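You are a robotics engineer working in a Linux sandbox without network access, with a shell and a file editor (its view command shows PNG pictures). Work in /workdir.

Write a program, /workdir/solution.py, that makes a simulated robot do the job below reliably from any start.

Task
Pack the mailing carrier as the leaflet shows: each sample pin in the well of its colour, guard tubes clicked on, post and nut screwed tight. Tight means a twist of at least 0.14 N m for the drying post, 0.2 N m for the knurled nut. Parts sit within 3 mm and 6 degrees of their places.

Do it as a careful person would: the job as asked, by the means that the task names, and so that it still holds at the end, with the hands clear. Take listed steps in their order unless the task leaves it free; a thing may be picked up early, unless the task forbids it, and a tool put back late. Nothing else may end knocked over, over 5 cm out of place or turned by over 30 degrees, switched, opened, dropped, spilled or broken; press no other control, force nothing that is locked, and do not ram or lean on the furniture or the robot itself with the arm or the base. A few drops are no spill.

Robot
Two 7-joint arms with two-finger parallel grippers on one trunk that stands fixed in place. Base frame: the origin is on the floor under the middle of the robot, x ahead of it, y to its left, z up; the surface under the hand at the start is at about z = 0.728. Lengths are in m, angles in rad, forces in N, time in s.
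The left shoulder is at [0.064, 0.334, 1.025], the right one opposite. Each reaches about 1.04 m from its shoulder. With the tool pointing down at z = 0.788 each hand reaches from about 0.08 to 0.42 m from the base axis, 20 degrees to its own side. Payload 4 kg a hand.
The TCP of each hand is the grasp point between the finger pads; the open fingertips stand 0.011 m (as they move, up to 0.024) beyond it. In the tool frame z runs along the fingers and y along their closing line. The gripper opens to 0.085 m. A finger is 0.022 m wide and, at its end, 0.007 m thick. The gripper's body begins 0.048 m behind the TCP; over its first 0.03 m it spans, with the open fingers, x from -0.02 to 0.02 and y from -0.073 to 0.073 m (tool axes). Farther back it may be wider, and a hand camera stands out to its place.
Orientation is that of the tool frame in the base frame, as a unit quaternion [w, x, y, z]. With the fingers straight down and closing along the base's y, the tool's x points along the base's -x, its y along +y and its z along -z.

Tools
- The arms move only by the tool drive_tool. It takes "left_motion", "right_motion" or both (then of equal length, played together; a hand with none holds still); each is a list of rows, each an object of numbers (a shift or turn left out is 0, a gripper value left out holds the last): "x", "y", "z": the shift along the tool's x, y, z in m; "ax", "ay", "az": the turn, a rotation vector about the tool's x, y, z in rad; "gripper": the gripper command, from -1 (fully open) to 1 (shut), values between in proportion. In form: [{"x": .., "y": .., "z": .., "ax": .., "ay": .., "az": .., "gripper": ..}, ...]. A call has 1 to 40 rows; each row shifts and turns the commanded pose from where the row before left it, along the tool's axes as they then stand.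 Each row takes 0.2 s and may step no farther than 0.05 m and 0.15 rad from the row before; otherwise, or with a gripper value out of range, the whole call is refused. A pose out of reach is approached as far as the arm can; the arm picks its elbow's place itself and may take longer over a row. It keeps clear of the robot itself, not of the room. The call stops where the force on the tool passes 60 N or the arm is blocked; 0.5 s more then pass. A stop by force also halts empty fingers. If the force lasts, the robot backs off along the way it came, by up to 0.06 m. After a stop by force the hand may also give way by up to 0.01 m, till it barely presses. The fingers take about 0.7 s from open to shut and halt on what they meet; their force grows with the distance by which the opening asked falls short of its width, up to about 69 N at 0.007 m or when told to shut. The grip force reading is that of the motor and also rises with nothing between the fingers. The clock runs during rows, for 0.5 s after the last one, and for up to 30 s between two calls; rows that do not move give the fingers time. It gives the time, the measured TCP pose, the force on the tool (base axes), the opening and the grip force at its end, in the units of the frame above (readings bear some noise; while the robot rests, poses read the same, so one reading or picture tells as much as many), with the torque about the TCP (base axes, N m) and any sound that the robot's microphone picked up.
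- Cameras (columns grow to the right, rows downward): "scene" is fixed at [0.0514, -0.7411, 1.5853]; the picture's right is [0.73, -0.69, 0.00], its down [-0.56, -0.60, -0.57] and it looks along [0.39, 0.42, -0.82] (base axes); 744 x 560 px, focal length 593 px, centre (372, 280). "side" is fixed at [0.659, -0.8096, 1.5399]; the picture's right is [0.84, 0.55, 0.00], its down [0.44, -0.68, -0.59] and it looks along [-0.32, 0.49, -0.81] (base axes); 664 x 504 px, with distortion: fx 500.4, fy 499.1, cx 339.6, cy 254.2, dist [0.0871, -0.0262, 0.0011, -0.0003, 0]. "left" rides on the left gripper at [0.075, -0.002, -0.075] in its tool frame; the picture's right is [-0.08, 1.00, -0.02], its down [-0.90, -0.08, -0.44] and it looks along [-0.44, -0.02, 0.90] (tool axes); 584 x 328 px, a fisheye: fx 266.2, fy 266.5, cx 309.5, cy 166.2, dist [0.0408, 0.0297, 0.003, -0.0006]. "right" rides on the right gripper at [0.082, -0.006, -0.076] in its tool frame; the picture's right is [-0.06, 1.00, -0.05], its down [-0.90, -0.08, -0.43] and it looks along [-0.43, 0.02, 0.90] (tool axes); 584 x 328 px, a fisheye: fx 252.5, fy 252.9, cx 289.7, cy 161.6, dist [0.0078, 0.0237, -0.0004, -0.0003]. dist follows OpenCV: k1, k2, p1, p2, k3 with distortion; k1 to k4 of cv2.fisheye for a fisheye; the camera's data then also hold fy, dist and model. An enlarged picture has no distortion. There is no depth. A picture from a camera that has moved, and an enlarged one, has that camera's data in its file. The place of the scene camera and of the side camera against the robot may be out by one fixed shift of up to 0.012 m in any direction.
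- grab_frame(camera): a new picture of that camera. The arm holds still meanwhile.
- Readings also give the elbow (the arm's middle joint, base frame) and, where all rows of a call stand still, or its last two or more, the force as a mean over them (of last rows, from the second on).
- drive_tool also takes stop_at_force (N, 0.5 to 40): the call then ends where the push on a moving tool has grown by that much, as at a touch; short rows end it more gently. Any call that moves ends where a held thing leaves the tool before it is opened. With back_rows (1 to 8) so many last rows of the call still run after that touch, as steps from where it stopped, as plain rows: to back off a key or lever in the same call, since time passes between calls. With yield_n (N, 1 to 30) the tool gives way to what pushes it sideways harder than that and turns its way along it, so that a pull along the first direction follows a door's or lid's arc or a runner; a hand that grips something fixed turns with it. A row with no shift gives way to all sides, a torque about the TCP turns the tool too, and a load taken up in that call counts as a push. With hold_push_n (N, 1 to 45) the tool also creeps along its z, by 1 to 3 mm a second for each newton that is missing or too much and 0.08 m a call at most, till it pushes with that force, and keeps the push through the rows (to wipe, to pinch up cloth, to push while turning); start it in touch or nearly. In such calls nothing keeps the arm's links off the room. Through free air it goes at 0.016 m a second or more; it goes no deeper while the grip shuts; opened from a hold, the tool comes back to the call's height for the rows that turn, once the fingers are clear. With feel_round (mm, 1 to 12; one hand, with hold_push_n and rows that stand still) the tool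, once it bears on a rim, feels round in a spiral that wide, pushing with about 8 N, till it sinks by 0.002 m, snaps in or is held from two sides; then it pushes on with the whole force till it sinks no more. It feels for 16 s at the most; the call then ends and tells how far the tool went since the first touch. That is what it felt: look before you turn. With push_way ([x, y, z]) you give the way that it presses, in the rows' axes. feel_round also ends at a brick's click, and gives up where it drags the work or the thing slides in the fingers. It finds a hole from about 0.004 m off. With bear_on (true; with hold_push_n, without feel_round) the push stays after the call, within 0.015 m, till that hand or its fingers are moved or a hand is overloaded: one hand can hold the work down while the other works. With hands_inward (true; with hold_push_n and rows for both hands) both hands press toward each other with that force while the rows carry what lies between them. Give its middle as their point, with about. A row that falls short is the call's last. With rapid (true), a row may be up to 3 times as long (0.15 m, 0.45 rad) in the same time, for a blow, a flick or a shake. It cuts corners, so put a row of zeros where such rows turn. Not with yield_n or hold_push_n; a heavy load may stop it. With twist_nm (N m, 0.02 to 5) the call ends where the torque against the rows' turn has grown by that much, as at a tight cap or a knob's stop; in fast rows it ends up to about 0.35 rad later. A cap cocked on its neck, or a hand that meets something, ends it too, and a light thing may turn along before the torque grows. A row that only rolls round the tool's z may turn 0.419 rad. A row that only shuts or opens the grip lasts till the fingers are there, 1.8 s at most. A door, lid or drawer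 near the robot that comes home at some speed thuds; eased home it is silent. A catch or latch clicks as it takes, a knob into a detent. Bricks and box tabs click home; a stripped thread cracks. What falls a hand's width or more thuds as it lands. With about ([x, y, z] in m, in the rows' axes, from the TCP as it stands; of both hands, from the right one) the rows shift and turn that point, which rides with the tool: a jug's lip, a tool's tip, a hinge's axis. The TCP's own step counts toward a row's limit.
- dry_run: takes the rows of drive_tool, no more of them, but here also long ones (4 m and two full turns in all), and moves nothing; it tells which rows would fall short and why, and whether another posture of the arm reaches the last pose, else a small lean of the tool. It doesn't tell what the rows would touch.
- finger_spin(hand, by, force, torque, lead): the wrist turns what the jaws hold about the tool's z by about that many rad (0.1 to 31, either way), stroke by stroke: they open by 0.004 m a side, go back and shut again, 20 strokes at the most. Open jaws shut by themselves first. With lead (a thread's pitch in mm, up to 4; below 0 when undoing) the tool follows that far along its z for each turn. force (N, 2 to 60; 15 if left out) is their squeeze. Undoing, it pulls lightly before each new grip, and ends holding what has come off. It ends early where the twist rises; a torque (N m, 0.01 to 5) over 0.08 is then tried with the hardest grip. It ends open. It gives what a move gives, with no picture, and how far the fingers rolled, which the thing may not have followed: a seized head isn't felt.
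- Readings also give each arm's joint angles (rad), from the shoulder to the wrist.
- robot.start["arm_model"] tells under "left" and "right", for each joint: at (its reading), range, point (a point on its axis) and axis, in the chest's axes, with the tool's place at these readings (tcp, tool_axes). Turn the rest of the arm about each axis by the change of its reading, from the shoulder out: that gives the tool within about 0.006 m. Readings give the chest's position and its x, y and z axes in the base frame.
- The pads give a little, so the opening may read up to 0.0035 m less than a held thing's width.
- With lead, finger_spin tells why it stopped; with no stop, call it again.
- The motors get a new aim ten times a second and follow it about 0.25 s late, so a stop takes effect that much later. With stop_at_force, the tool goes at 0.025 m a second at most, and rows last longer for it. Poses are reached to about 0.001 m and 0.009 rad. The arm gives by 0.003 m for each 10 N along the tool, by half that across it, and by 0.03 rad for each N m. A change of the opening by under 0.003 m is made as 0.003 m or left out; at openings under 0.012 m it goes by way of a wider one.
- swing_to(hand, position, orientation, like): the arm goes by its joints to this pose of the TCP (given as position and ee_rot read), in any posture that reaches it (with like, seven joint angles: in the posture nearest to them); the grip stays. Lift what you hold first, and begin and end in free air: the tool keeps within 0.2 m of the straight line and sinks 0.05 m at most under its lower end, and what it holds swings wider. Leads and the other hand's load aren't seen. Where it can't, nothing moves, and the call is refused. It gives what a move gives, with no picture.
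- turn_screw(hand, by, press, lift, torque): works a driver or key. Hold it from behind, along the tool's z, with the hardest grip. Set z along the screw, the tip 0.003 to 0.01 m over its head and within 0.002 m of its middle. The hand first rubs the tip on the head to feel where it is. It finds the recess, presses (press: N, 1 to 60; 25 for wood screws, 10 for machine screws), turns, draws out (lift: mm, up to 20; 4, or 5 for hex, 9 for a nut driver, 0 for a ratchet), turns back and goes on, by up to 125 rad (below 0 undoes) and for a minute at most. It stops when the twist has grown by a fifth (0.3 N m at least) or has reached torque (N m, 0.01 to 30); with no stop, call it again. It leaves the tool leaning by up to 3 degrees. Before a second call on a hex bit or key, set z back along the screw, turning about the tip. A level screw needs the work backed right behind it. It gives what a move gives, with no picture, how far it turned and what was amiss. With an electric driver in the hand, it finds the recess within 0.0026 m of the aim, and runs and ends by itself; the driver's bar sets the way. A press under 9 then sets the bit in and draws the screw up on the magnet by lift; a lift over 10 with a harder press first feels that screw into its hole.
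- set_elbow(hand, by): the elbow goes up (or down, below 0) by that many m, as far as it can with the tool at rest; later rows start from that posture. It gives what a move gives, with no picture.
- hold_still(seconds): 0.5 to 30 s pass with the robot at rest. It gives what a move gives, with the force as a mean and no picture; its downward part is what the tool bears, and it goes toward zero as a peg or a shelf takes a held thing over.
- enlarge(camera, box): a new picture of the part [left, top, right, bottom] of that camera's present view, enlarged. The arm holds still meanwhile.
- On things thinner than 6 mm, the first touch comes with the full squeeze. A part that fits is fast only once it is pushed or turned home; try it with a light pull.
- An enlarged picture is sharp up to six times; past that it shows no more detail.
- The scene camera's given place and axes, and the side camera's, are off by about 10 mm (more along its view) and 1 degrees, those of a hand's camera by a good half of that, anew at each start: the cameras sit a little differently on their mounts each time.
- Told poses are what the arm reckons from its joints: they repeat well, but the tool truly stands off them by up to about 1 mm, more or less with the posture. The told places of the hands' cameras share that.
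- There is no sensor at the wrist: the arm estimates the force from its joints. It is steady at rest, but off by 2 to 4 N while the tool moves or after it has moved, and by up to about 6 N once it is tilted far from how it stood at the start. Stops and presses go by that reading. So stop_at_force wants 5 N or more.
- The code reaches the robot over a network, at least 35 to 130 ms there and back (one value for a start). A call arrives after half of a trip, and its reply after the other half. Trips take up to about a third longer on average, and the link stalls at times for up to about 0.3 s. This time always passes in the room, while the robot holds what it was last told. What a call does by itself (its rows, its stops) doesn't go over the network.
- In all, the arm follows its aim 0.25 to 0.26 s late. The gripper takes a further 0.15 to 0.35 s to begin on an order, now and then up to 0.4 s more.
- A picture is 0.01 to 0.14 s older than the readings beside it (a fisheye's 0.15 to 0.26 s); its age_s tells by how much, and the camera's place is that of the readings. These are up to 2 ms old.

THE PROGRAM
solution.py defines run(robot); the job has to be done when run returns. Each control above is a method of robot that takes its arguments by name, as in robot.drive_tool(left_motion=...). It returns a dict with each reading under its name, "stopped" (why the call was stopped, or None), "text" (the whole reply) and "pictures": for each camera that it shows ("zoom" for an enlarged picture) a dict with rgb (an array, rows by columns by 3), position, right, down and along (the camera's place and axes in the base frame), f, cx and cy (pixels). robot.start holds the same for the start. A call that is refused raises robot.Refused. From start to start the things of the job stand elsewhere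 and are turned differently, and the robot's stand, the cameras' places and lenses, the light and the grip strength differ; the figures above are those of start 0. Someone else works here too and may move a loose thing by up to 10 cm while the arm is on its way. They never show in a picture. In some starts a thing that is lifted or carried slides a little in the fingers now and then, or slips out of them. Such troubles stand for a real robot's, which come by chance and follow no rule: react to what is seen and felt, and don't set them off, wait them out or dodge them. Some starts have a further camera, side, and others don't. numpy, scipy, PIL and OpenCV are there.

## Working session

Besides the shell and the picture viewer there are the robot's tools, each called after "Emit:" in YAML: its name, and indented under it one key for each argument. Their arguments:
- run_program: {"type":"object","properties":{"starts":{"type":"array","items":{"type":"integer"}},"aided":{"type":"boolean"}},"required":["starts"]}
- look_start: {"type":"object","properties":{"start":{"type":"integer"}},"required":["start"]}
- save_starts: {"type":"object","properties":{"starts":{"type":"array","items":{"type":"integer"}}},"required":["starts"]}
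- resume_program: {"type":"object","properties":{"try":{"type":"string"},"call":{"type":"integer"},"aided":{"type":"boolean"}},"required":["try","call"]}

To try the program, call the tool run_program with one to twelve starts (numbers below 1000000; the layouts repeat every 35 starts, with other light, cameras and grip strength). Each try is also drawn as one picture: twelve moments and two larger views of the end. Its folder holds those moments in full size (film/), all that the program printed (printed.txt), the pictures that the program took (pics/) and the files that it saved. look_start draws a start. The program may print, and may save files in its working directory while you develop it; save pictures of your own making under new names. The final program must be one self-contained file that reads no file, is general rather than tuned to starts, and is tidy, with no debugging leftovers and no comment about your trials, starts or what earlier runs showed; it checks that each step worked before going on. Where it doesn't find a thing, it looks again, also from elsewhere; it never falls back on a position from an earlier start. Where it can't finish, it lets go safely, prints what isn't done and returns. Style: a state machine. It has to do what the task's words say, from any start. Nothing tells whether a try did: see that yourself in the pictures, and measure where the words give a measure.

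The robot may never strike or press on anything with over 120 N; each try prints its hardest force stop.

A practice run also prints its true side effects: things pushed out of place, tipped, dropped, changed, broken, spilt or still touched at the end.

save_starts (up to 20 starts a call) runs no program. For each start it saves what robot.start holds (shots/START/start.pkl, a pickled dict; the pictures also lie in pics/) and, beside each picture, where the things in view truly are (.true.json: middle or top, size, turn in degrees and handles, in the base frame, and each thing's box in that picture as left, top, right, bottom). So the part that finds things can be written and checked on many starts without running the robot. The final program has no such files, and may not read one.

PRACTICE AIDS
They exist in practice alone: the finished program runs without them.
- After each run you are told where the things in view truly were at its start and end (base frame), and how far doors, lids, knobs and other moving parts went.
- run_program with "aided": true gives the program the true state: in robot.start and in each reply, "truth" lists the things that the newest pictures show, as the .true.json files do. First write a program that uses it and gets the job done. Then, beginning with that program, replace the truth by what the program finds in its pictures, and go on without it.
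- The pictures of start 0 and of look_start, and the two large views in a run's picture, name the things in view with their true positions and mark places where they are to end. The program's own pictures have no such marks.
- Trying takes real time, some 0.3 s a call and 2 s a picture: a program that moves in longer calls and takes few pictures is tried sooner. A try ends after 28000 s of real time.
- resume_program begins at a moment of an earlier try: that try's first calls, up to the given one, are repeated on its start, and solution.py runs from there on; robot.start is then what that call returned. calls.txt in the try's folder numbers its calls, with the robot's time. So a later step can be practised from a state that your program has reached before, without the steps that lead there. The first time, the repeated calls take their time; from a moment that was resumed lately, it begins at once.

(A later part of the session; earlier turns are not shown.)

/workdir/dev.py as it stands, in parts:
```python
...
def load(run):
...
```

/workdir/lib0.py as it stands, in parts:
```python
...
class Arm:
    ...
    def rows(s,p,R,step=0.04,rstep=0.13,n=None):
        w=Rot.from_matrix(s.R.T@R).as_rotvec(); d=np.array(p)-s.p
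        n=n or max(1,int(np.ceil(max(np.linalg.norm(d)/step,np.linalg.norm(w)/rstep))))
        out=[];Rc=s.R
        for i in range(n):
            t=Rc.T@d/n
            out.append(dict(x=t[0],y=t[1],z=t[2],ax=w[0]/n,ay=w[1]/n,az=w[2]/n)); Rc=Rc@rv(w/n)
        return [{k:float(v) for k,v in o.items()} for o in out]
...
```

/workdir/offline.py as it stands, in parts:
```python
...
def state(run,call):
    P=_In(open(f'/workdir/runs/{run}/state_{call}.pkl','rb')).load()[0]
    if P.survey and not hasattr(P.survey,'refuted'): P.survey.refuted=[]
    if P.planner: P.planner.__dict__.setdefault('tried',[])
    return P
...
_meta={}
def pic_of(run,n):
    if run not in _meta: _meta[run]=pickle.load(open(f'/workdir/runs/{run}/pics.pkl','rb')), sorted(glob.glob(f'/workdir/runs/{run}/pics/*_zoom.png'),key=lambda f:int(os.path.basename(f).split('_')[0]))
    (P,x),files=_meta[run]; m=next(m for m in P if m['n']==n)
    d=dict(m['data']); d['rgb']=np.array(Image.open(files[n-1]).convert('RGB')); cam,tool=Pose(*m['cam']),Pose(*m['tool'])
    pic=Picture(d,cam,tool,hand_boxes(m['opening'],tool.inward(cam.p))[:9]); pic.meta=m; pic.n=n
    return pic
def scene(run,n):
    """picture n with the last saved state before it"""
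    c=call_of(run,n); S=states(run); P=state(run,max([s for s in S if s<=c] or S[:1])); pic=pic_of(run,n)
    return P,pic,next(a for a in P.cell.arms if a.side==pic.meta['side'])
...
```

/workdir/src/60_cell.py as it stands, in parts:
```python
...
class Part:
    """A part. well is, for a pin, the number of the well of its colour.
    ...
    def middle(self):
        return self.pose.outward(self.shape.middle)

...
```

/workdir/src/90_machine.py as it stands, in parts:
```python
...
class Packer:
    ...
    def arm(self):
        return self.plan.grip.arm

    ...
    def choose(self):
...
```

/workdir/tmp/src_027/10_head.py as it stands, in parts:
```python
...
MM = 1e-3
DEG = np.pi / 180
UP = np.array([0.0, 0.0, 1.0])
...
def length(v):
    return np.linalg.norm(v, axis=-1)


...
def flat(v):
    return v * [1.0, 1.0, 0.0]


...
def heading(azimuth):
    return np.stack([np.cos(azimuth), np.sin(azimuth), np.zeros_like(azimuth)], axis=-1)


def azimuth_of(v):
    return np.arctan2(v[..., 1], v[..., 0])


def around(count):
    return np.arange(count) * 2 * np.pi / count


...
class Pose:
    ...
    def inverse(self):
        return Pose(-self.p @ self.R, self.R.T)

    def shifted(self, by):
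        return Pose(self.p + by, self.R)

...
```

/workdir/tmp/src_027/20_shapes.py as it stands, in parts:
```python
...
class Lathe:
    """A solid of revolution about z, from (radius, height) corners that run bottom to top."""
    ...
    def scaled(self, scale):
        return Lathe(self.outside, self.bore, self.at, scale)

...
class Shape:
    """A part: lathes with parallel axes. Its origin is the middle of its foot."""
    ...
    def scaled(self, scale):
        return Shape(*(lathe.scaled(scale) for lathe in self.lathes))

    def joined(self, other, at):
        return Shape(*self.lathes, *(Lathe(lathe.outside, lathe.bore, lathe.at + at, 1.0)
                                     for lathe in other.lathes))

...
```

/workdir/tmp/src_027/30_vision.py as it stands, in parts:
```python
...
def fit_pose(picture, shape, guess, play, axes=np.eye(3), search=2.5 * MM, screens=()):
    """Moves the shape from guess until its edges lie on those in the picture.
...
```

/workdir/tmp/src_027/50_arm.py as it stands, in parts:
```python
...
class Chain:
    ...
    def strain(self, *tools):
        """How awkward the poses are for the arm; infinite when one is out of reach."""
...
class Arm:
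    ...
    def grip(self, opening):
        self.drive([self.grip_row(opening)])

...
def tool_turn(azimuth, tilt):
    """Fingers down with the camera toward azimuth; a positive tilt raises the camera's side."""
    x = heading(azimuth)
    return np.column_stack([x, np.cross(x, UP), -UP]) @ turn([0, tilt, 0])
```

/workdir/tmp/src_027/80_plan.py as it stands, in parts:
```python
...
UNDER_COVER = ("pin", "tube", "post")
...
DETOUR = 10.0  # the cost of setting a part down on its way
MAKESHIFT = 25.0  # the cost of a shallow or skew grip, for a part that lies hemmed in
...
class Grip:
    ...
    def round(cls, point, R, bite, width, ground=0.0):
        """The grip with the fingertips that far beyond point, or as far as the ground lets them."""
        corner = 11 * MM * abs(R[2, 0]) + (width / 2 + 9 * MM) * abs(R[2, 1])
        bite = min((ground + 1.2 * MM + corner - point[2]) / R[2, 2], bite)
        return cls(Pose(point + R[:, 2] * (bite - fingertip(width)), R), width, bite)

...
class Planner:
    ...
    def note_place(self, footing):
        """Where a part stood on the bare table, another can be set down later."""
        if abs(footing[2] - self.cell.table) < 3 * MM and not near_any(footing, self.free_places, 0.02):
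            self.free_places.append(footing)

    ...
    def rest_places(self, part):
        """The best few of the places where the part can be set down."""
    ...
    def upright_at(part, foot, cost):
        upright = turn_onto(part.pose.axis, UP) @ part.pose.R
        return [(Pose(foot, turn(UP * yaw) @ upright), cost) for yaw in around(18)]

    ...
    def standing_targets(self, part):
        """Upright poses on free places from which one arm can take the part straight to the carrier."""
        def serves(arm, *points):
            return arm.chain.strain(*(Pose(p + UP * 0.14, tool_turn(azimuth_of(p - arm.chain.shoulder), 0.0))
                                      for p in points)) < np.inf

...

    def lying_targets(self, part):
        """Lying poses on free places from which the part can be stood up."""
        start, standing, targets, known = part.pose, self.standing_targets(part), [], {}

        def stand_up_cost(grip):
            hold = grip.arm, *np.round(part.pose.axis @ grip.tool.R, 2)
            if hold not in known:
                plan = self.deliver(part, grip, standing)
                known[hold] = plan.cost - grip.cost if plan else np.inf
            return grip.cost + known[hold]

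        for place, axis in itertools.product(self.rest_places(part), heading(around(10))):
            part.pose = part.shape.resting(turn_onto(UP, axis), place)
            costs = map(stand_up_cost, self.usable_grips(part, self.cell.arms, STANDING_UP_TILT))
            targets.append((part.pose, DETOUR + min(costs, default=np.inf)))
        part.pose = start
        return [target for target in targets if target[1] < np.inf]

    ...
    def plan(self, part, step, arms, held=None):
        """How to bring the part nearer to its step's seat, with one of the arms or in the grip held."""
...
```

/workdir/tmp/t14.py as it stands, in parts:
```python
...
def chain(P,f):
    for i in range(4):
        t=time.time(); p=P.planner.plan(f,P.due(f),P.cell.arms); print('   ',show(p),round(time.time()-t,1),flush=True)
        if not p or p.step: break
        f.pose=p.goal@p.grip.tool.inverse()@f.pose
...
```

View /workdir/shots/34/pics/000_scene.png

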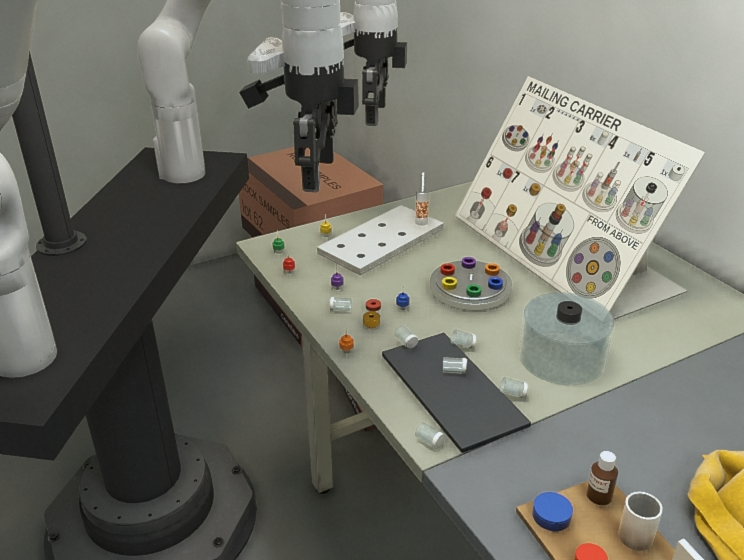

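```bash
cd /workdir && cat > tmp/far.py <<'E'
exec(open('/workdir/offline.py').read())
L=pickle.load(open('tmp/layouts.pkl','rb'))
def tag(p): return f"{p.part.kind[0]}{p.grip.arm.side[0].upper()}{np.arcsin(p.grip.tool.R[2,0])/DEG:.0f}"+('M' if p.grip.cost>MAKESHIFT else '')+('' if p.step else '*')
def dist(cell,p): return min(length(flat(p-a.chain.shoulder)) for a in cell.arms)
def shifted_job(k,target):
    P=state(*L[k]); cell=P.cell; P.survey.inspect=lambda *a:None; P.survey.missing=lambda:0
    s=flat(np.array([*target,0])-cell.carrier.pose.p)
    for p in (cell.carrier,*cell.parts): p.pose=p.pose.shifted(s)
    cell.clutter=cell.clutter+s; P.survey.sheet=P.survey.sheet+s; P.planner.free_places=[f+s for f in P.planner.free_places]
    far=max(dist(cell,p.middle) for p in cell.parts)
    out=[]; t0=time.time()
    while P.steps and len(out)<40:
        try: P.choose()
        except Setback as e: out.append('FAIL:'+P.steps[0].kind); break
        pl=P.plan; out.append(tag(pl)); P.planner.note_place(pl.part.footing)
        if pl.step:
            cell.carrier.shape=cell.carrier.shape.joined(pl.part.shape,pl.step.seat); cell.parts.remove(pl.part); P.steps.remove(pl.step)
        else: pl.part.pose=pl.goal@pl.grip.tool.inverse()@pl.part.pose
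    print(k,target,'d',round(dist(cell,cell.carrier.pose.p),3),'farthest part',round(far,2),' '.join(out),round(time.time()-t0),'s',flush=True)
if __name__=='__main__':
    if len(sys.argv)==1:
        for k in L:
            P=state(*L[k]); c=P.cell; print(k,np.round(c.carrier.pose.p[:2],2),round(dist(c,c.carrier.pose.p),3),len(c.parts),round(max(p.middle[0] for p in c.parts)-c.carrier.pose.p[0],2),end=' | ')
    else:
        for k in map(int,sys.argv[2:]): shifted_job(k,(float(sys.argv[1]),-0.008))
E
python3 tmp/far.py
```

```text
3 [0.6  0.08] 0.592 16 0.27 | 4 [ 0.56 -0.  ] 0.6 14 0.27 | 6 [0.66 0.05] 0.667 16 0.24 | 7 [0.62 0.01] 0.639 16 0.17 | 8 [ 0.66 -0.09] 0.648 16 0.14 | 9 [0.63 0.21] 0.587 16 0.17 | 0 [ 0.51 -0.24] 0.458 16 0.07 | 1 [ 0.6 -0.1] 0.591 16 0.24 | 2 [ 0.66 -0.02] 0.673 18 0.13 | 5 [ 0.62 -0.06] 0.624 17 0.16 | 10 [ 0.49 -0.03] 0.526 16 0.1 | 11 [ 0.61 -0.02] 0.629 16 0.24 | 12 [ 0.57 -0.07] 0.573 16 0.12 | 13 [0.63 0.05] 0.637 16 0.25 | 14 [ 0.59 -0.06] 0.595 16 0.03 | 15 [ 0.6  -0.05] 0.61 16 0.2 | 16 [0.59 0.13] 0.564 16 0.2 | 17 [ 0.6 -0. ] 0.629 16 0.07 | 18 [0.63 0.04] 0.638 16 0.23 | 19 [ 0.65 -0.  ] 0.677 16 0.01 | 20 [0.7  0.04] 0.704 16 0.23 | 21 [ 0.6  -0.07] 0.598 16 0.26 | 22 [0.65 0.12] 0.622 16 0.17 | 23 [0.62 0.1 ] 0.605 16 0.22 | 
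```

```bash
cd /workdir && (timeout 500 python3 tmp/far.py 0.709 19 7 > tmp/a.txt 2>&1 & timeout 500 python3 tmp/far.py 0.709 14 8 > tmp/b.txt 2>&1; wait); cat tmp/a.txt tmp/b.txt
```

```text
19 (0.709, -0.008) d 0.725 farthest part 0.67 pL10 pL10 pR10 pL-0 pL10 pR20 FAIL:tube 49 s
7 (0.709, -0.008) d 0.725 farthest part 0.85 pL20 pL20 pR10 pL10 FAIL:pin 6 s
14 (0.709, -0.008) d 0.724 farthest part 0.69 pR0 pR10 pR20 pL18 pL10 pL-0 FAIL:tube 45 s
8 (0.709, -0.008) d 0.724 farthest part 0.82 pR20 pR20 pR20 pR20 pR10 pR10 FAIL:tube 36 s
```

```bash
cd /workdir && python3 - <<'E'
p='src/80_plan.py'; s=open(p).read()
old=s[s.index('        def serves(arm, *points):'):s.index('    def lying_targets')]
new='''        def serves(arm, tilt, place):
            return arm.chain.strain(*(Pose(p + UP * 0.14, tool_turn(azimuth_of(p - arm.chain.shoulder), tilt))
                                      for p in (place, self.cell.carrier.pose.p))) < np.inf

        targets = []
        for rank, place in enumerate(self.rest_places(part)):
            tilts = [tilt for tilt in np.radians([0, 10, 20]) for arm in self.cell.arms if serves(arm, tilt, place)]
            if tilts and not (part.pose.upright and length(place - part.pose.p) < 0.03):
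                targets += self.upright_at(part, place, DETOUR + 0.25 * rank + 12 * tilts[0])
        return targets

'''
open(p,'w').write(s.replace(old,new))
E
(timeout 550 python3 tmp/far.py 0.709 19 7 17 > tmp/a.txt 2>&1 & timeout 550 python3 tmp/far.py 0.709 14 8 12 > tmp/b.txt 2>&1; wait); cat tmp/a.txt tmp/b.txt
```

```text
19 (0.709, -0.008) d 0.725 farthest part 0.67 pL10 pL10 pR10 pL-0 pL10 pR20 tR-29* tR10 tL-35* tL20 tR-29* tR10 tR-29* tL10 tL-35* tL10 tL-29* tL-0 pL10 cR20 wL10 nL10 21 s
7 (0.709, -0.008) d 0.725 farthest part 0.85 pL20 pL20 pR10 pL10 pL30* pL10 FAIL:pin 6 s
17 (0.709, -0.008) d 0.724 farthest part 0.73 pR20 pL10 pR10 pL20 pR20 pR10 tR-29* tR20 tR-29* tR20 tR-29* tR20 tR-29* tR10 tR-29* tR10 tR-29* tR0 pL10 cR20 wR10 nR10 16 s
14 (0.709, -0.008) d 0.724 farthest part 0.69 pR0 pR10 pR20 pL18 pL10 pL-0 tR-35* tL20 tR-29* tR20 tR-29* tL10 tL-29* tR0 tL-29* tR10 tR-27* tR-0 pL10 cR20 wR10 nR1 18 s
8 (0.709, -0.008) d 0.724 farthest part 0.82 pR20 pR20 pR20 pR20 pR10 pR10 tR-29* tR20 tL-29* tR10 tR-29* tR20 tR0* tR-29* tR10 tR55* tR-29* tR10 tR30* tR-29* tR0 pR10 cR20 wR10 nR10 82 s
12 (0.709, -0.008) d 0.725 farthest part 0.78 pR10 pR20 pR20 pR10 pL10 pL10* pL20 tR45* tR20 tL-29* tL10 tR-29* tR10 tR0* tR-29* tR10 tL-15* tR-29* tR10 cR0* tR-35* tR10 pR10 cR20 wL10 nR5 66 s
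```

```bash
cd /workdir && cat runs/028_start30/printed.txt | head -20; echo; cat runs/028_start28/printed.txt; cat src/30_vision.py; grep -n "def spot_carrier" -A32 src/40_search.py; grep -n "def well_hues" -A16 src/*.py
```

```text
align: the carrier is not where it was
not done: cover, washer, nut

check: the carrier is not where it was
find_carrier: the carrier was not found again
find_carrier: the carrier was not found again
approach: the nut is not where it was
the carrier is packed
# ---------------------------------------------------------------------------------------------
# Measuring in pictures
# ---------------------------------------------------------------------------------------------

def camera_pose(data):
    axes = np.column_stack([data["right"], data["down"], data["along"]])
    return Pose(np.array(data["position"], float), Rotation.from_matrix(axes).as_matrix())


def lens_pixels(data, rays):
    """Where directions in a camera's own axes fall in its picture."""
    x, y, z = np.moveaxis(rays, -1, 0)
    if data.get("model") == "fisheye":
        across = np.maximum(np.hypot(x, y), 1e-12)
        angle = np.arctan2(across, z)
        gain = angle * np.polyval([*data["dist"][::-1], 1.0], angle ** 2) / across
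    else:
        gain = 1 / np.maximum(z, 1e-6)
        if data.get("model") == "radial":
            squared = np.minimum((x * x + y * y) * gain ** 2, 1.0)
            gain = gain * (1 + data["dist"][0] * squared + data["dist"][1] * squared ** 2)
    return np.stack([x * gain * data["f"] + data["cx"] - 0.5,
                     y * gain * data.get("fy", data["f"]) + data["cy"] - 0.5], axis=-1)


def sample(image, pixels):
    return cv2.remap(image, pixels.astype(np.float32), None, cv2.INTER_LINEAR,
                     borderMode=cv2.BORDER_REPLICATE)


class Picture:
    """A picture with the pose of its camera and, for a hand's camera, the hand that blocks the view."""

    def __init__(self, data, camera, tool=None, boxes=()):
        self.data, self.camera, self.tool, self.boxes = data, camera, tool, boxes
        self.rgb = np.ascontiguousarray(data["rgb"])
        self.size = np.array(self.rgb.shape[1::-1])

    @cached_property
    def smooth(self):
        return cv2.GaussianBlur(self.rgb.astype(np.float32), (0, 0), 0.8)

    @cached_property
    def grain(self):
        """The step between neighbouring pixels that noise alone makes."""
        return max(float(np.median(length(np.diff(self.smooth[::4], axis=1)))), 0.3)

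    def pixels(self, points):
        return lens_pixels(self.data, self.camera.inward(points))

    def pixel_size(self, point):
        return self.camera.inward(point)[2] / self.data["f"]

    def hues_at(self, points):
        """The hues, in degrees, and the saturations."""
        return cv2.cvtColor(sample(self.smooth, self.pixels(points)[None]) / 255, cv2.COLOR_RGB2HSV)[0].T[:2]

    def shows(self, points, margin=3):
        """Whether points lie in the picture and are not behind the hand."""
        pixels = self.pixels(points)
        shown = ((pixels > margin) & (pixels < self.size - 1 - margin)).all(axis=-1)
        if len(self.boxes):
            eye = self.tool.inward(self.camera.p)
            sight = self.tool.inward(points) - eye + 1e-12
            for low, high in self.boxes:
                a, b = (low - eye) / sight, (high - eye) / sight
                enter, leave = np.minimum(a, b).max(axis=-1), np.maximum(a, b).min(axis=-1)
                shown &= (enter > leave) | (enter > 1) | (leave < 0)
        return shown

    def plan_view(self, centre, half, cell):
        """The picture laid on the level plane through centre: rows run along y, columns along x."""
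        steps = np.arange(-round(half / cell), round(half / cell) + 1) * cell
        points = centre + np.stack([*np.meshgrid(steps, steps), np.zeros((len(steps),) * 2)], -1)
        blur = 0.45 * cell / self.pixel_size(centre)
        image = cv2.GaussianBlur(self.smooth, (0, 0), blur) if blur > 0.8 else self.smooth
        return sample(image, self.pixels(points)), points

    def nearest_edges(self, pixels, normals, window):
        """For each pixel, how far along its normal the likeliest edge lies, and how distinct it is."""
        steps = np.linspace(-1, 1, 2 * int(2 * window + 3) + 1) * int(2 * window + 3) / 2
        line = pixels[:, None] + normals[:, None] * steps[:, None]
        aside = (normals[:, ::-1] * [1.5, -1.5])[:, None]
        left, middle, right = (sample(self.smooth, line + k * aside) for k in (-1, 0, 1))
        profile = (left + middle + right) / 3
        slope = length(profile[:, 2:] - profile[:, :-2])
        skew = length(right - left)[:, 2:-2] / 3
        before, here, after = slope[:, :-2], slope[:, 1:-1], slope[:, 2:]
        peak = (here > before) & (here >= after) & (here > 1.6 * self.grain) & (here > 2 * skew)
        distinct = peak * here / (here + 3 * self.grain)
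        best = np.argmax(distinct * np.exp(-(steps[2:-2] / window) ** 2), axis=1)
        at = np.arange(len(pixels)), best
        bend = np.minimum(before[at] - 2 * here[at] + after[at], -1e-6)
        return steps[2:-2][best] + np.clip(0.25 * (before[at] - after[at]) / bend, -1, 1), distinct[at]


@dataclass
class Fit:
    pose: Pose
    support: float
    shown: float


def match_edges(picture, shape, pose, screens, window):
    """The shape's edges that should show, and by how many windows the picture's lie off them."""
    points, tangents = shape.edges(pose, picture.camera.p)
    shown = picture.shows(points)
    for screen in screens:
        shown &= ~screen.hides(points, picture.camera.p)
    if shown.sum() < 20:
        return None
    points, tangents = points[shown], tangents[shown]
    pixels = picture.pixels(points)
    runs = picture.pixels(points + 1e-5 * tangents) - pixels
    normals = unit(runs)[:, ::-1] * [1, -1]
    offsets, distinct = picture.nearest_edges(pixels, normals, window)
    slopes = np.stack([((picture.pixels(points + 1e-5 * way) - pixels) * normals).sum(axis=1) / 1e-5
                       for way in np.eye(3)], axis=1)
    return points, slopes / window, offsets / window, distinct, length(runs), shown


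def fit_pose(picture, shape, guess, play, axes=np.eye(3), search=2.5 * MM, screens=()):
    """Moves the shape from guess until its edges lie on those in the picture.

    play holds how far it may plausibly be shifted along, and turned about, the three axes.
    screens are parts that may stand in front of it.
    """
    pose, moved, firmness = guess, np.zeros(6), np.diag(1 / np.square(play))
    size = picture.pixel_size(guess.outward(shape.middle)) if picture else 0.0
    for stage in (0, 0.2, 0.4, 0.6, 0.8, 1, 1):
        reach = search ** (1 - stage) * (0.3 * MM) ** stage
        match = size > 0 and match_edges(picture, shape, pose, screens, max(reach / size, 1.5 ** (2 - stage)))
        if not match:
            return Fit(guess, 0.0, 0.0)
        points, slopes, offsets, distinct, runs, shown = match
        middle = pose.outward(shape.middle)
        jacobian = np.hstack([slopes @ axes, np.cross(points - middle, slopes) @ axes])
        misses = offsets
        for spread in np.linspace(0.7, 0.25, 5):
            weighted = jacobian.T * distinct ** 2 / (spread ** 2 + misses ** 2) / 8
            step = np.linalg.solve(weighted @ jacobian + firmness, weighted @ offsets - firmness @ moved)
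            misses = offsets - jacobian @ step
        pose = pose.turned(turn(axes @ step[3:]), middle).shifted(axes @ step[:3])
        moved += step
    return Fit(pose, float(np.average((distinct > 0) & (np.abs(misses) < 0.6), weights=runs)), float(shown.mean()))


def best_fit(picture, shape, guesses, play, enough=0.85, **options):
    """Fits from one guess after another, until a fit has support enough."""
    fits = []
    for guess in guesses:
        fits.append(fit_pose(picture, shape, guess, play, **options))
        if fits[-1].support > enough:
            break
    return max(fits, key=lambda fit: fit.support)


51:def spot_carrier(picture, shape, centre, half, levels, sixths=1, least_support=0.6):
52-    """Finds the base at one of the levels above centre, trying so many sixths of a turn."""
53-    turns = [turn(UP * yaw) for yaw in around(48)[:8 * sixths]]
54-    matches = [match for level in levels
55-               for match in likely_poses(picture, shape, turns, centre + UP * level, half)[:2]]
56-    for _, guess in sorted(matches, key=lambda match: -match[0])[:4]:
57-        fit = fit_pose(picture, shape, guess, [0.02] * 3 + [0.02, 0.02, 0.2], search=3.5 * MM)
58-        if fit.support > least_support and fit.shown > 0.5:
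59-            return fit.pose
60-    return None
61-
62-
63-def facing(picture, pose, radius, height):
64-    """Points of a ring round a part's axis, on the side that the camera sees."""
65-    side = azimuth_of(pose.inward(picture.camera.p))
66-    return pose.outward(radius * heading(side + np.linspace(-1, 1, 15)) + UP * height)
67-
68-
69-def flank_tones(picture, tube, pose, shares):
70-    """The logarithms of a tube's colours, on rings at those shares of its length."""
71-    rings = np.array([facing(picture, pose, tube.radius, share * tube.height) for share in shares])
72-    return np.log(sample(picture.smooth, picture.pixels(rings)) + 2)
73-
74-
75-def whitish(tones, curved):
76-    """Whether the tones are those of a pale surface, and shaded if it is to be a curved one."""
77-    dark, middle, light = np.percentile(tones.mean(axis=-1), [7, 50, 93])
78-    return 0.09 * curved <= light - dark < 1.05 and middle > np.log(60) and np.median(np.ptp(tones, axis=-1)) < 0.5
79-
80-
81-def tube_like(picture, tube, pose):
82-    return whitish(flank_tones(picture, tube, pose, (0.75, 0.6, 0.45, 0.3) if pose.lying else (0.94, 0.88)), pose.lying)
83-
src/40_search.py:166:def well_hues(picture, shape, pose):
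src/40_search.py-167-    return np.array([tint(picture, shape, pose, well.skin())[0] for well in shape.lathes[1:7]])
src/40_search.py-168-
src/40_search.py-169-
src/40_search.py-170-def hue_gap(a, b):
src/40_search.py-171-    return np.abs((np.subtract(a, b) + 180) % 360 - 180)
src/40_search.py-172-
src/40_search.py-173-
```

```bash
cd /workdir && cat showraw.py; ls runs/028_start30/pics/*_zoom.png | wc -l; ls runs/028_start28/pics/*_zoom.png | wc -l; head -3 runs/028_start30/calls.txt | cut -c1-200; ls runs/028_start30/pics | tail -3; cat runs/028_start30/pics/$(ls runs/028_start30/pics | grep zoom.json | tail -1) | head -c 600; cat src/20_shapes.py | sed -n 60,158p
```

```text
# showraw.py cols run:n run:n ... -> tmp/fits.png
exec(open('/workdir/dev.py').read())
ims=[]
for a in sys.argv[2:]:
    r,n=a.split(':'); r=r if '_' in r else '015_start'+r
    files=sorted(glob.glob(f'/workdir/runs/{r}/pics/*_zoom.png'),key=lambda f:int(os.path.basename(f).split('_')[0]))
    im=(255*(np.array(Image.open(files[int(n)-1]).convert('RGB'))/255.)**0.7).astype(np.uint8)
    cv2.putText(im,a,(5,24),0,0.9,(0,0,0),4); cv2.putText(im,a,(5,24),0,0.9,(255,255,0),2); ims.append(im)
cols=int(sys.argv[1]); montage(ims,'/workdir/tmp/fits.png',cols,1400//cols if cols>2 else 584)
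403
411
1 4.6 s drive_tool
2 8.2 s drive_tool
3 9.2 s hold_still
988_zoom.png
989_zoom.json
989_zoom.png
{"position": [0.6365, 0.2017, 0.8999], "right": [0.9601, -0.2728, 0.0611], "down": [-0.2722, -0.8624, 0.4268], "along": [-0.0638, -0.4264, -0.9023], "f": 447.1, "cx": 320.4, "cy": 196.7, "age_s": 0.186}
    def __init__(self, *lathes):
        self.lathes = lathes
        self.radius = max(lathe.radius for lathe in lathes)
        self.height = max(lathe.outside[-1, 1] + lathe.at[2] for lathe in lathes)
        self.middle = UP * self.height / 2
        self.reach = np.hypot(self.radius, self.height / 2)

    def scaled(self, scale):
        return Shape(*(lathe.scaled(scale) for lathe in self.lathes))

    def joined(self, other, at):
        return Shape(*self.lathes, *(Lathe(lathe.outside, lathe.bore, lathe.at + at, 1.0)
                                     for lathe in other.lathes))

    @cached_property
    def skin(self):
        return np.vstack([lathe.skin() for lathe in self.lathes])

    def envelops(self, points, margin):
        x, y, z = np.moveaxis(points - self.middle, -1, 0)
        return (np.hypot(x, y) < self.radius + margin) & (np.abs(z) < self.height / 2 + 2 * margin)

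    def contains(self, points):
        return np.any([lathe.contains(points) for lathe in self.lathes], axis=0)

    def hides(self, points, eye):
        ways = unit(eye - points)
        clear = np.maximum(((self.middle - points) * ways).sum(axis=1) - self.reach, 0.0)
        sight = points[:, None] + ways[:, None] * (clear[:, None] + self.SIGHT_STEPS)[..., None]
        within = self.envelops(sight, 0.0)
        within[within] = self.contains(sight[within])
        return within.any(axis=1)

    def edges(self, pose, eye):
        """The edges that show from eye when the shape stands at pose."""
        eye = pose.inward(eye)
        points, tangents = map(np.vstack, zip(*(lathe.edges(eye) for lathe in self.lathes)))
        shown = ~self.hides(points, eye)
        return pose.outward(points[shown]), tangents[shown] @ pose.R.T

    def footing(self, pose):
        """The spot under the middle, level with the lowest point."""
        return flat(pose.outward(self.middle)) + UP * pose.outward(self.skin)[:, 2].min()

    def resting(self, R, spot):
        """The pose with that turn and that footing."""
        return Pose(spot - self.footing(Pose(np.zeros(3), R)), R)


WELL_CIRCLE, WELL_FLOOR, WELL_TOP = 45.0, 19.7, 29.5

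SHAPES = {
    "base": Shape(
        Lathe([(69.95, 1.1), (69.95, 14.7), (60.9, 14.7), (60.9, 18.2), (59.5, WELL_FLOOR),
               (3.7, WELL_FLOOR), (3.7, 31.1), (2.8, 32.5)]),
        *(Lathe([(12.62, WELL_FLOOR), (12.62, WELL_TOP)],
                bore=[(7.74, WELL_FLOOR), (7.74, 28.5), (8.86, WELL_TOP)],
                at=WELL_CIRCLE * heading(angle)) for angle in around(6))),
    "pin": Shape(Lathe([(6.6, 0), (7.55, 1), (7.55, 9.7), (11.25, 9.7), (11.25, 19.7), (7.97, 19.7),
                        (7.97, 25.4), (6.85, 26.5), (1.5, 26.5), (1.5, 32), (0.56, 32), (0.56, 45)])),
    "tube": Shape(Lathe([(11.2, 0), (11.2, 28.2), (11.2, 32.55), (10.23, 33.5)])),
    "post": Shape(Lathe([(12.14, 0), (12.14, 15.1), (12.14, 51.1), (12.14, 70.4), (3.7, 70.4),
                         (3.7, 107.7), (2.8, 108.9)])),
    "cover": Shape(Lathe([(64.7, 0), (64.7, 77.4), (17.8, 77.4), (17.8, 93)], bore=[(4.4, 77.4), (4.4, 93)])),
    "washer": Shape(Lathe([(13.03, 0), (13.03, 8.35)],
                          bore=[(5.15, 0), (4.16, 0.8), (4.16, 7.55), (5.15, 8.35)])),
    "nut": Shape(Lathe([(9, 0), (9, 4.5), (13.9, 4.5), (13.9, 17.5)],
                       bore=[(5.3, 0), (4.15, 1.1), (4.15, 17.5)])),
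}


def fingertip(opening):
    """How far the fingertips stand beyond the TCP; the fingers swing on links."""
    return np.sqrt(0.05715 ** 2 - (opening / 2 - 0.0055) ** 2) - 0.033


def hand_boxes(opening, camera):
    """Boxes (low corner, high corner) in the tool frame that enclose the hand. Pads come first."""
    half, tip = opening / 2 / MM, fingertip(opening) / MM
    finger = [((-11, 0, -38), (11, 7.5, 0)), ((-8, 7.5, -42), (8, 14, -6.5)),
              ((-15, 0, -62), (15, 33, -40)), ((-19, 0, -82), (19, 42, -58))]
    one = np.array(finger) + [0, half, tip]
    both = np.stack([one, np.sort(one * [1, -1, 1], axis=1)], axis=1).reshape(-1, 2, 3)
    body = [((-20, -72, -105), (20, 72, -48)), ((-39, -39, -170), (39, 39, -103)),
            ((-47, -47, -360), (47, 47, -170)), ((-58, -20, -125), (-32, 20, -85)),
            ((38, -48, -172), (88, 48, -138)), camera / MM + [(-22, -19, -40), (22, 19, 5)]]
    return np.vstack([both, body]) * MM


def box_gaps(points, boxes):
    """For each box, the distance to the nearest of the points."""
    if not len(points):
        return np.full(len(boxes), np.inf)
    points, boxes = points.astype(np.float32).T[None], boxes.astype(np.float32)[..., None]
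    beyond = np.maximum(np.maximum(boxes[:, 0] - points, points - boxes[:, 1]), 0)
    return np.sqrt((beyond * beyond).sum(axis=1).min(axis=1))
```

```bash
cd /workdir && python3 - <<'E'
import glob,json,os,numpy as np
for r in ('028_start30',):
    files=sorted(glob.glob(f'runs/{r}/pics/*_zoom.json'),key=lambda f:int(os.path.basename(f).split('_')[0]))
    for i,f in list(enumerate(files,1))[300:345]:
        d=json.load(open(f)); print(i,os.path.basename(f).split('_')[0],np.round(d['position'],2).tolist(),round(d['f']),end=' | ')
E
python3 showraw.py 4 028_start30:{318,322,326,330,334,338,342,346} 028_start28:{340,350,360,370,380,390,400,410}
```

```text
301 901 [0.55, 0.19, 0.93] 1139 | 302 902 [0.55, 0.19, 0.93] 499 | 303 905 [0.55, 0.19, 0.9] 1139 | 304 906 [0.55, 0.19, 0.9] 385 | 305 910 [0.55, 0.19, 0.88] 1139 | 306 911 [0.55, 0.19, 0.88] 322 | 307 917 [0.55, 0.19, 0.93] 509 | 308 918 [0.55, 0.19, 0.93] 1535 | 309 922 [0.52, 0.27, 1.03] 496 | 310 925 [0.59, 0.24, 0.96] 624 | 311 929 [0.59, 0.24, 0.92] 577 | 312 934 [0.59, 0.24, 0.93] 450 | 313 937 [0.7, 0.1, 0.97] 489 | 314 938 [0.7, 0.1, 0.97] 738 | 315 941 [0.7, 0.1, 0.93] 474 | 316 942 [0.7, 0.1, 0.93] 560 | 317 946 [0.7, 0.1, 0.91] 472 | 318 947 [0.7, 0.1, 0.91] 486 | 319 952 [0.64, 0.2, 0.91] 484 | 320 953 [0.64, 0.2, 0.91] 468 | 321 959 [0.64, 0.2, 0.9] 458 | 322 960 [0.64, 0.2, 0.9] 445 | 323 966 [0.64, 0.2, 0.9] 458 | 324 967 [0.64, 0.2, 0.9] 447 | 325 973 [0.64, 0.2, 0.9] 458 | 326 974 [0.64, 0.2, 0.9] 449 | 327 981 [0.64, 0.2, 0.9] 454 | 328 982 [0.64, 0.2, 0.9] 447 | 329 988 [0.64, 0.2, 0.9] 452 | 330 989 [0.64, 0.2, 0.9] 447 | 331 1007 [0.63, 0.2, 0.9] 454 | 332 1008 [0.63, 0.2, 0.9] 449 | 333 1014 [0.65, 0.2, 0.9] 452 | 334 1017 [0.67, 0.19, 0.9] 454 | 335 1020 [0.68, 0.17, 0.9] 454 | 336 1023 [0.69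, 0.15, 0.9] 452 | 337 1027 [0.7, 0.13, 0.9] 454 | 338 1030 [0.7, 0.11, 0.9] 454 | 339 1033 [0.7, 0.09, 0.9] 454 | 340 1036 [0.69, 0.07, 0.9] 454 | 341 1039 [0.68, 0.06, 0.9] 454 | 342 1042 [0.66, 0.05, 0.9] 452 | 343 1045 [0.64, 0.04, 0.9] 452 | 344 1048 [0.62, 0.04, 0.9] 452 | 345 1051 [0.6, 0.04, 0.9] 450 | 
```

View /workdir/tmp/fits.png

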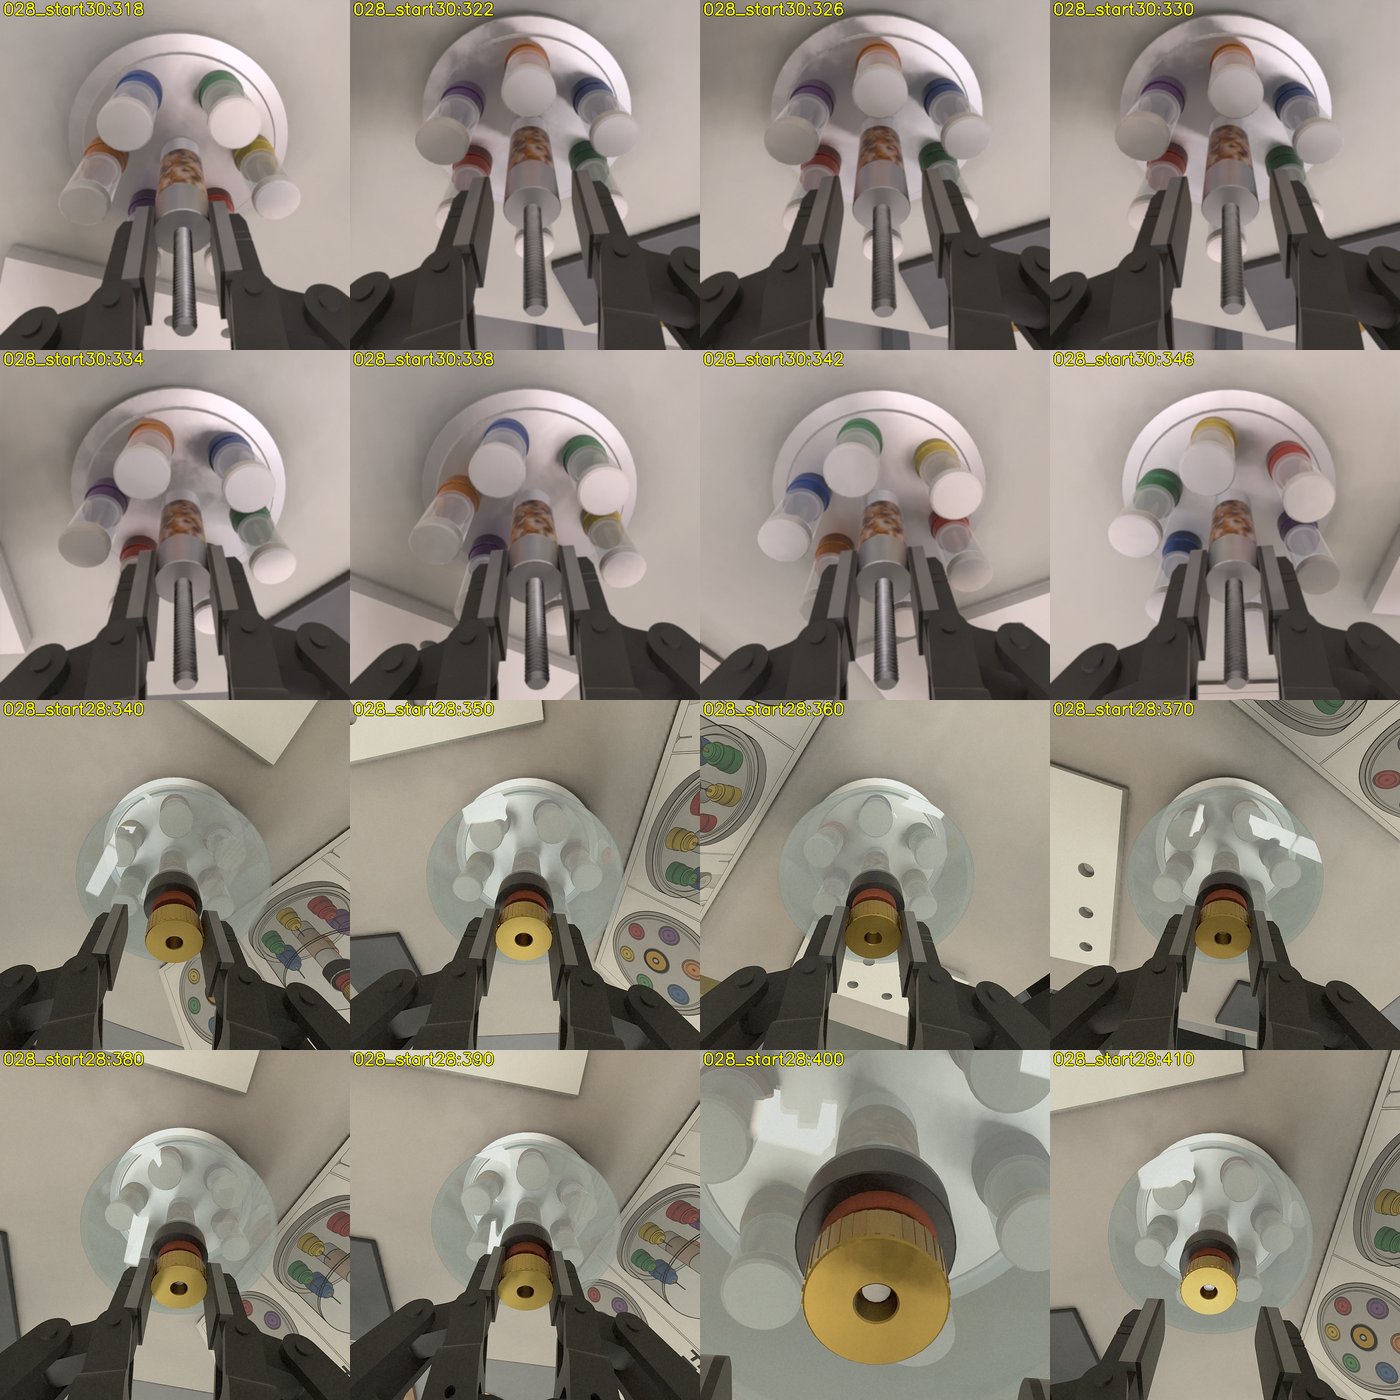

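```bash
cd /workdir && python3 - <<'E'
import glob,json,os,numpy as np
for r in ('028_start30',):
    files=sorted(glob.glob(f'runs/{r}/pics/*_zoom.json'),key=lambda f:int(os.path.basename(f).split('_')[0]))
    for i,f in list(enumerate(files,1))[348:376]:
        d=json.load(open(f)); print(i,os.path.basename(f).split('_')[0],np.round(d['position'],2).tolist(),round(d['f']),end=' | ')
E
python3 showraw.py 5 028_start30:{358,359,360,361,362,363,364,365,366,367}
```

```text
349 1062 [0.65, 0.2, 0.9] 433 | 350 1068 [0.67, 0.19, 0.9] 452 | 351 1072 [0.68, 0.17, 0.9] 452 | 352 1075 [0.69, 0.16, 0.9] 452 | 353 1078 [0.7, 0.14, 0.9] 454 | 354 1081 [0.7, 0.12, 0.9] 458 | 355 1084 [0.71, 0.11, 0.9] 458 | 356 1089 [0.7, 0.11, 0.95] 630 | 357 1090 [0.7, 0.11, 0.95] 660 | 358 1093 [0.83, -0.02, 1.02] 493 | 359 1097 [0.89, -0.06, 1.01] 538 | 360 1101 [0.89, -0.07, 0.97] 491 | 361 1106 [0.89, -0.07, 0.98] 378 | 362 1110 [0.63, 0.12, 1.08] 381 | 363 1111 [0.63, 0.12, 1.08] 756 | 364 1116 [0.51, 0.27, 0.99] 376 | 365 1125 [0.52, 0.28, 1.03] 498 | 366 1128 [0.59, 0.25, 0.99] 506 | 367 1132 [0.59, 0.25, 0.95] 467 | 368 1138 [0.55, -0.03, 0.93] 371 | 369 1145 [0.5, 0.04, 1.03] 496 | 370 1148 [0.56, -0.01, 0.97] 506 | 371 1152 [0.56, -0.01, 0.93] 471 | 372 1158 [0.55, -0.0, 0.93] 365 | 373 1165 [0.52, -0.04, 0.97] 505 | 374 1169 [0.52, -0.04, 0.93] 467 | 375 1175 [0.55, -0.01, 0.93] 365 | 376 1183 [0.56, 0.04, 0.97] 507 | 
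```

View /workdir/tmp/fits.png

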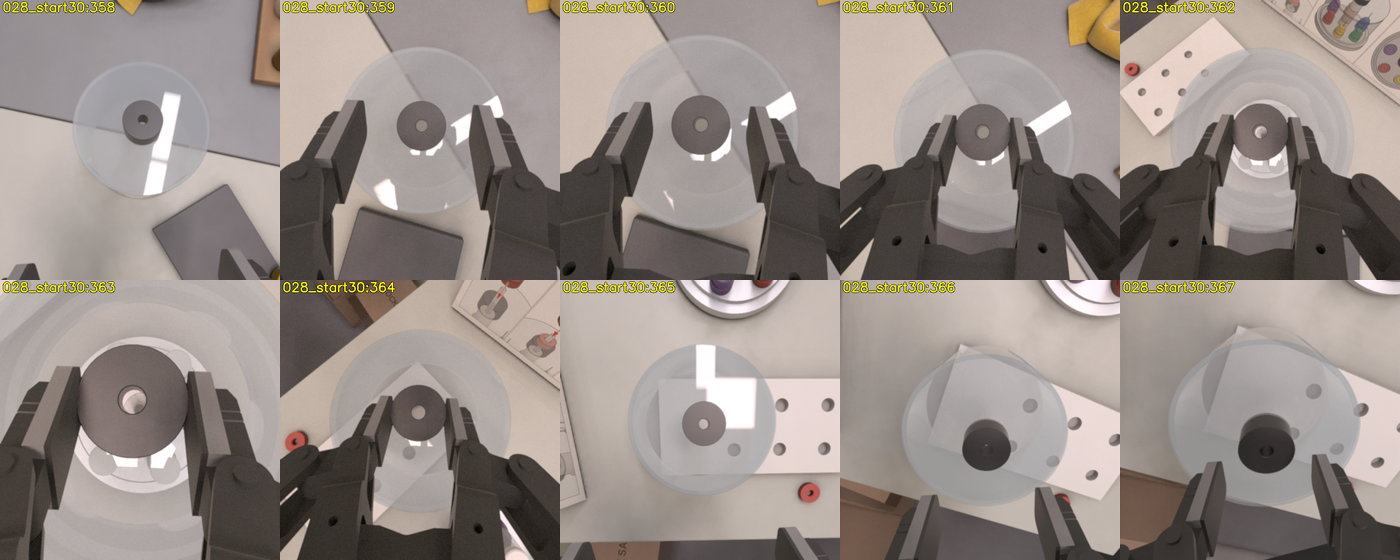

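```bash
cd /workdir && sed -n 1,58p src/20_shapes.py && cat > tmp/cov.py <<'E'
exec(open('/workdir/offline.py').read())
play=[3*MM,3*MM,1*MM,1e-5,1e-5,1e-5]
for run in sys.argv[1:]:
    pic_of(run,1); (PP,x),_=_meta[run]; rows={}
    ns=[m['n'] for m in PP if 'measure_carrier' in m['by']][-75:]
    for n in ns:
        P,pic,arm=scene(run,n); kind=P.plan.part.kind
        if kind in UNDER_COVER or (kind=='nut' and n%3): continue
        f=max((f for f in x['fits'] if f['n']==n),key=lambda f:f['support']); pose=Pose(*f['pose']); k=P.planner.mm/MM
        plate=Shape(P.uncovered.lathes[0]); scr=[]
        if kind=='cover':
            c=[g for g in x['fits'] if g['n']<n and len(g['lathes'])==1][-1]
            scr=[Part('knob',Shape(Lathe([(17.8,77.4),(17.8,93)])).scaled(k),Pose(*c['pose']))]
        r=[f['support']]
        for shape in (P.uncovered,plate,P.cell.carrier.shape):
            r.append(fit_pose(pic,shape,pose,play,screens=scr).support)
            r.append(max(fit_pose(pic,shape,pose.shifted(s),play,screens=scr).support for s in 0.02*heading(around(3))))
        rows.setdefault(kind=='cover',[]).append(r)
    for c,r in rows.items():
        r=np.array(r); print(run,'cover' if c else 'later',len(r),'old min %.2f'%r[:,0].min(),*['| %s min %.2f null %.2f'%(nm,r[:,1+2*i].min(),r[:,2+2*i].max()) for i,nm in enumerate(('unc','plate','whole'))],flush=True)
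E
(timeout 560 python3 tmp/cov.py 027_start{108,117,118,119,120,121} > tmp/a.txt 2>&1 & timeout 560 python3 tmp/cov.py 027_start{122,123,124,125,126,127} > tmp/b.txt 2>&1; wait); cat tmp/a.txt tmp/b.txt
```

```text
# ---------------------------------------------------------------------------------------------
# Shapes of the parts and of the hand
# ---------------------------------------------------------------------------------------------

class Lathe:
    """A solid of revolution about z, from (radius, height) corners that run bottom to top."""

    def __init__(self, outside, bore=(), at=(0, 0, 0), scale=MM):
        self.outside = np.array(outside, float) * scale
        self.bore = np.array(bore, float).reshape(-1, 2) * scale
        self.at = np.array(at, float) * scale
        self.radius = self.outside[:, 0].max()

    def scaled(self, scale):
        return Lathe(self.outside, self.bore, self.at, scale)

    def contains(self, points):
        x, y, z = np.moveaxis(points - self.at, -1, 0)
        r = np.hypot(x, y)
        inside = (r < self.radius) & (z > self.outside[0, 1]) & (z < self.outside[-1, 1])
        r, z = r[inside], z[inside]
        solid = r < np.interp(z, self.outside[:, 1], self.outside[:, 0]) - 0.03 * MM
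        if len(self.bore):
            solid &= r > np.interp(z, self.bore[:, 1], self.bore[:, 0]) + 0.03 * MM
        inside[inside] = solid
        return inside

    def edges(self, eye):
        """Points and tangents of the corner circles, and of the flanks as seen from eye."""
        points, tangents = [], []
        for r, z in np.vstack([self.outside, self.bore]):
            if r > 2 * MM:
                angles = around(int(18 * np.sqrt(r / MM)))
                points.append(r * heading(angles) + z * UP)
                tangents.append(heading(angles + np.pi / 2))
        to_eye = flat(eye - self.at)
        for (r, low), (upper_r, high) in itertools.pairwise(self.outside):
            if r == upper_r and r < length(to_eye) and high - low > 2 * MM:
                heights = np.arange(low + 0.5 * MM, high, 0.8 * MM)
                for side in (-1, 1):
                    foot = r * heading(azimuth_of(to_eye) + side * np.arccos(r / length(to_eye)))
                    points.append(foot + heights[:, None] * UP)
                    tangents.append(np.tile(UP, (len(heights), 1)))
        return np.vstack(points) + self.at, np.vstack(tangents)

    def skin(self):
        """Points all over the outside, a few millimetres apart."""
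        step = 3 * MM if self.radius < 20 * MM else 6 * MM
        corners = np.vstack([self.outside, [0.0, self.outside[-1, 1]]])
        rings = [ring for a, b in itertools.pairwise(corners)
                 for ring in np.linspace(a, b, int(length(b - a) / step) + 1, endpoint=False)]
        return np.vstack([r * heading(around(int(6.3 * r / step) + 1)) + z * UP
                          for r, z in rings]) + self.at


class Shape:
    """A part: lathes with parallel axes. Its origin is the middle of its foot."""

027_start108 cover 4 old min 0.44 | unc min 0.62 null 0.22 | plate min 0.51 null 0.27 | whole min 0.62 null 0.22
027_start108 later 17 old min 0.59 | unc min 0.58 null 0.21 | plate min 0.49 null 0.28 | whole min 0.47 null 0.23
027_start117 cover 4 old min 0.55 | unc min 0.62 null 0.17 | plate min 0.55 null 0.23 | whole min 0.62 null 0.17
027_start117 later 17 old min 0.58 | unc min 0.58 null 0.18 | plate min 0.50 null 0.26 | whole min 0.45 null 0.25
027_start118 cover 4 old min 0.57 | unc min 0.68 null 0.18 | plate min 0.52 null 0.25 | whole min 0.68 null 0.18
027_start118 later 14 old min 0.58 | unc min 0.55 null 0.17 | plate min 0.48 null 0.23 | whole min 0.50 null 0.25
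027_start122 cover 4 old min 0.50 | unc min 0.54 null 0.13 | plate min 0.45 null 0.20 | whole min 0.54 null 0.13
027_start122 later 22 old min 0.47 | unc min 0.46 null 0.16 | plate min 0.42 null 0.22 | whole min 0.46 null 0.23
027_start123 cover 4 old min 0.36 | unc min 0.54 null 0.16 | plate min 0.50 null 0.19 | whole min 0.54 null 0.16
027_start123 later 16 old min 0.52 | unc min 0.52 null 0.17 | plate min 0.42 null 0.24 | whole min 0.48 null 0.23
027_start124 cover 4 old min 0.47 | unc min 0.52 null 0.15 | plate min 0.53 null 0.22 | whole min 0.52 null 0.15
027_start124 later 17 old min 0.50 | unc min 0.50 null 0.15 | plate min 0.43 null 0.22 | whole min 0.42 null 0.20
```

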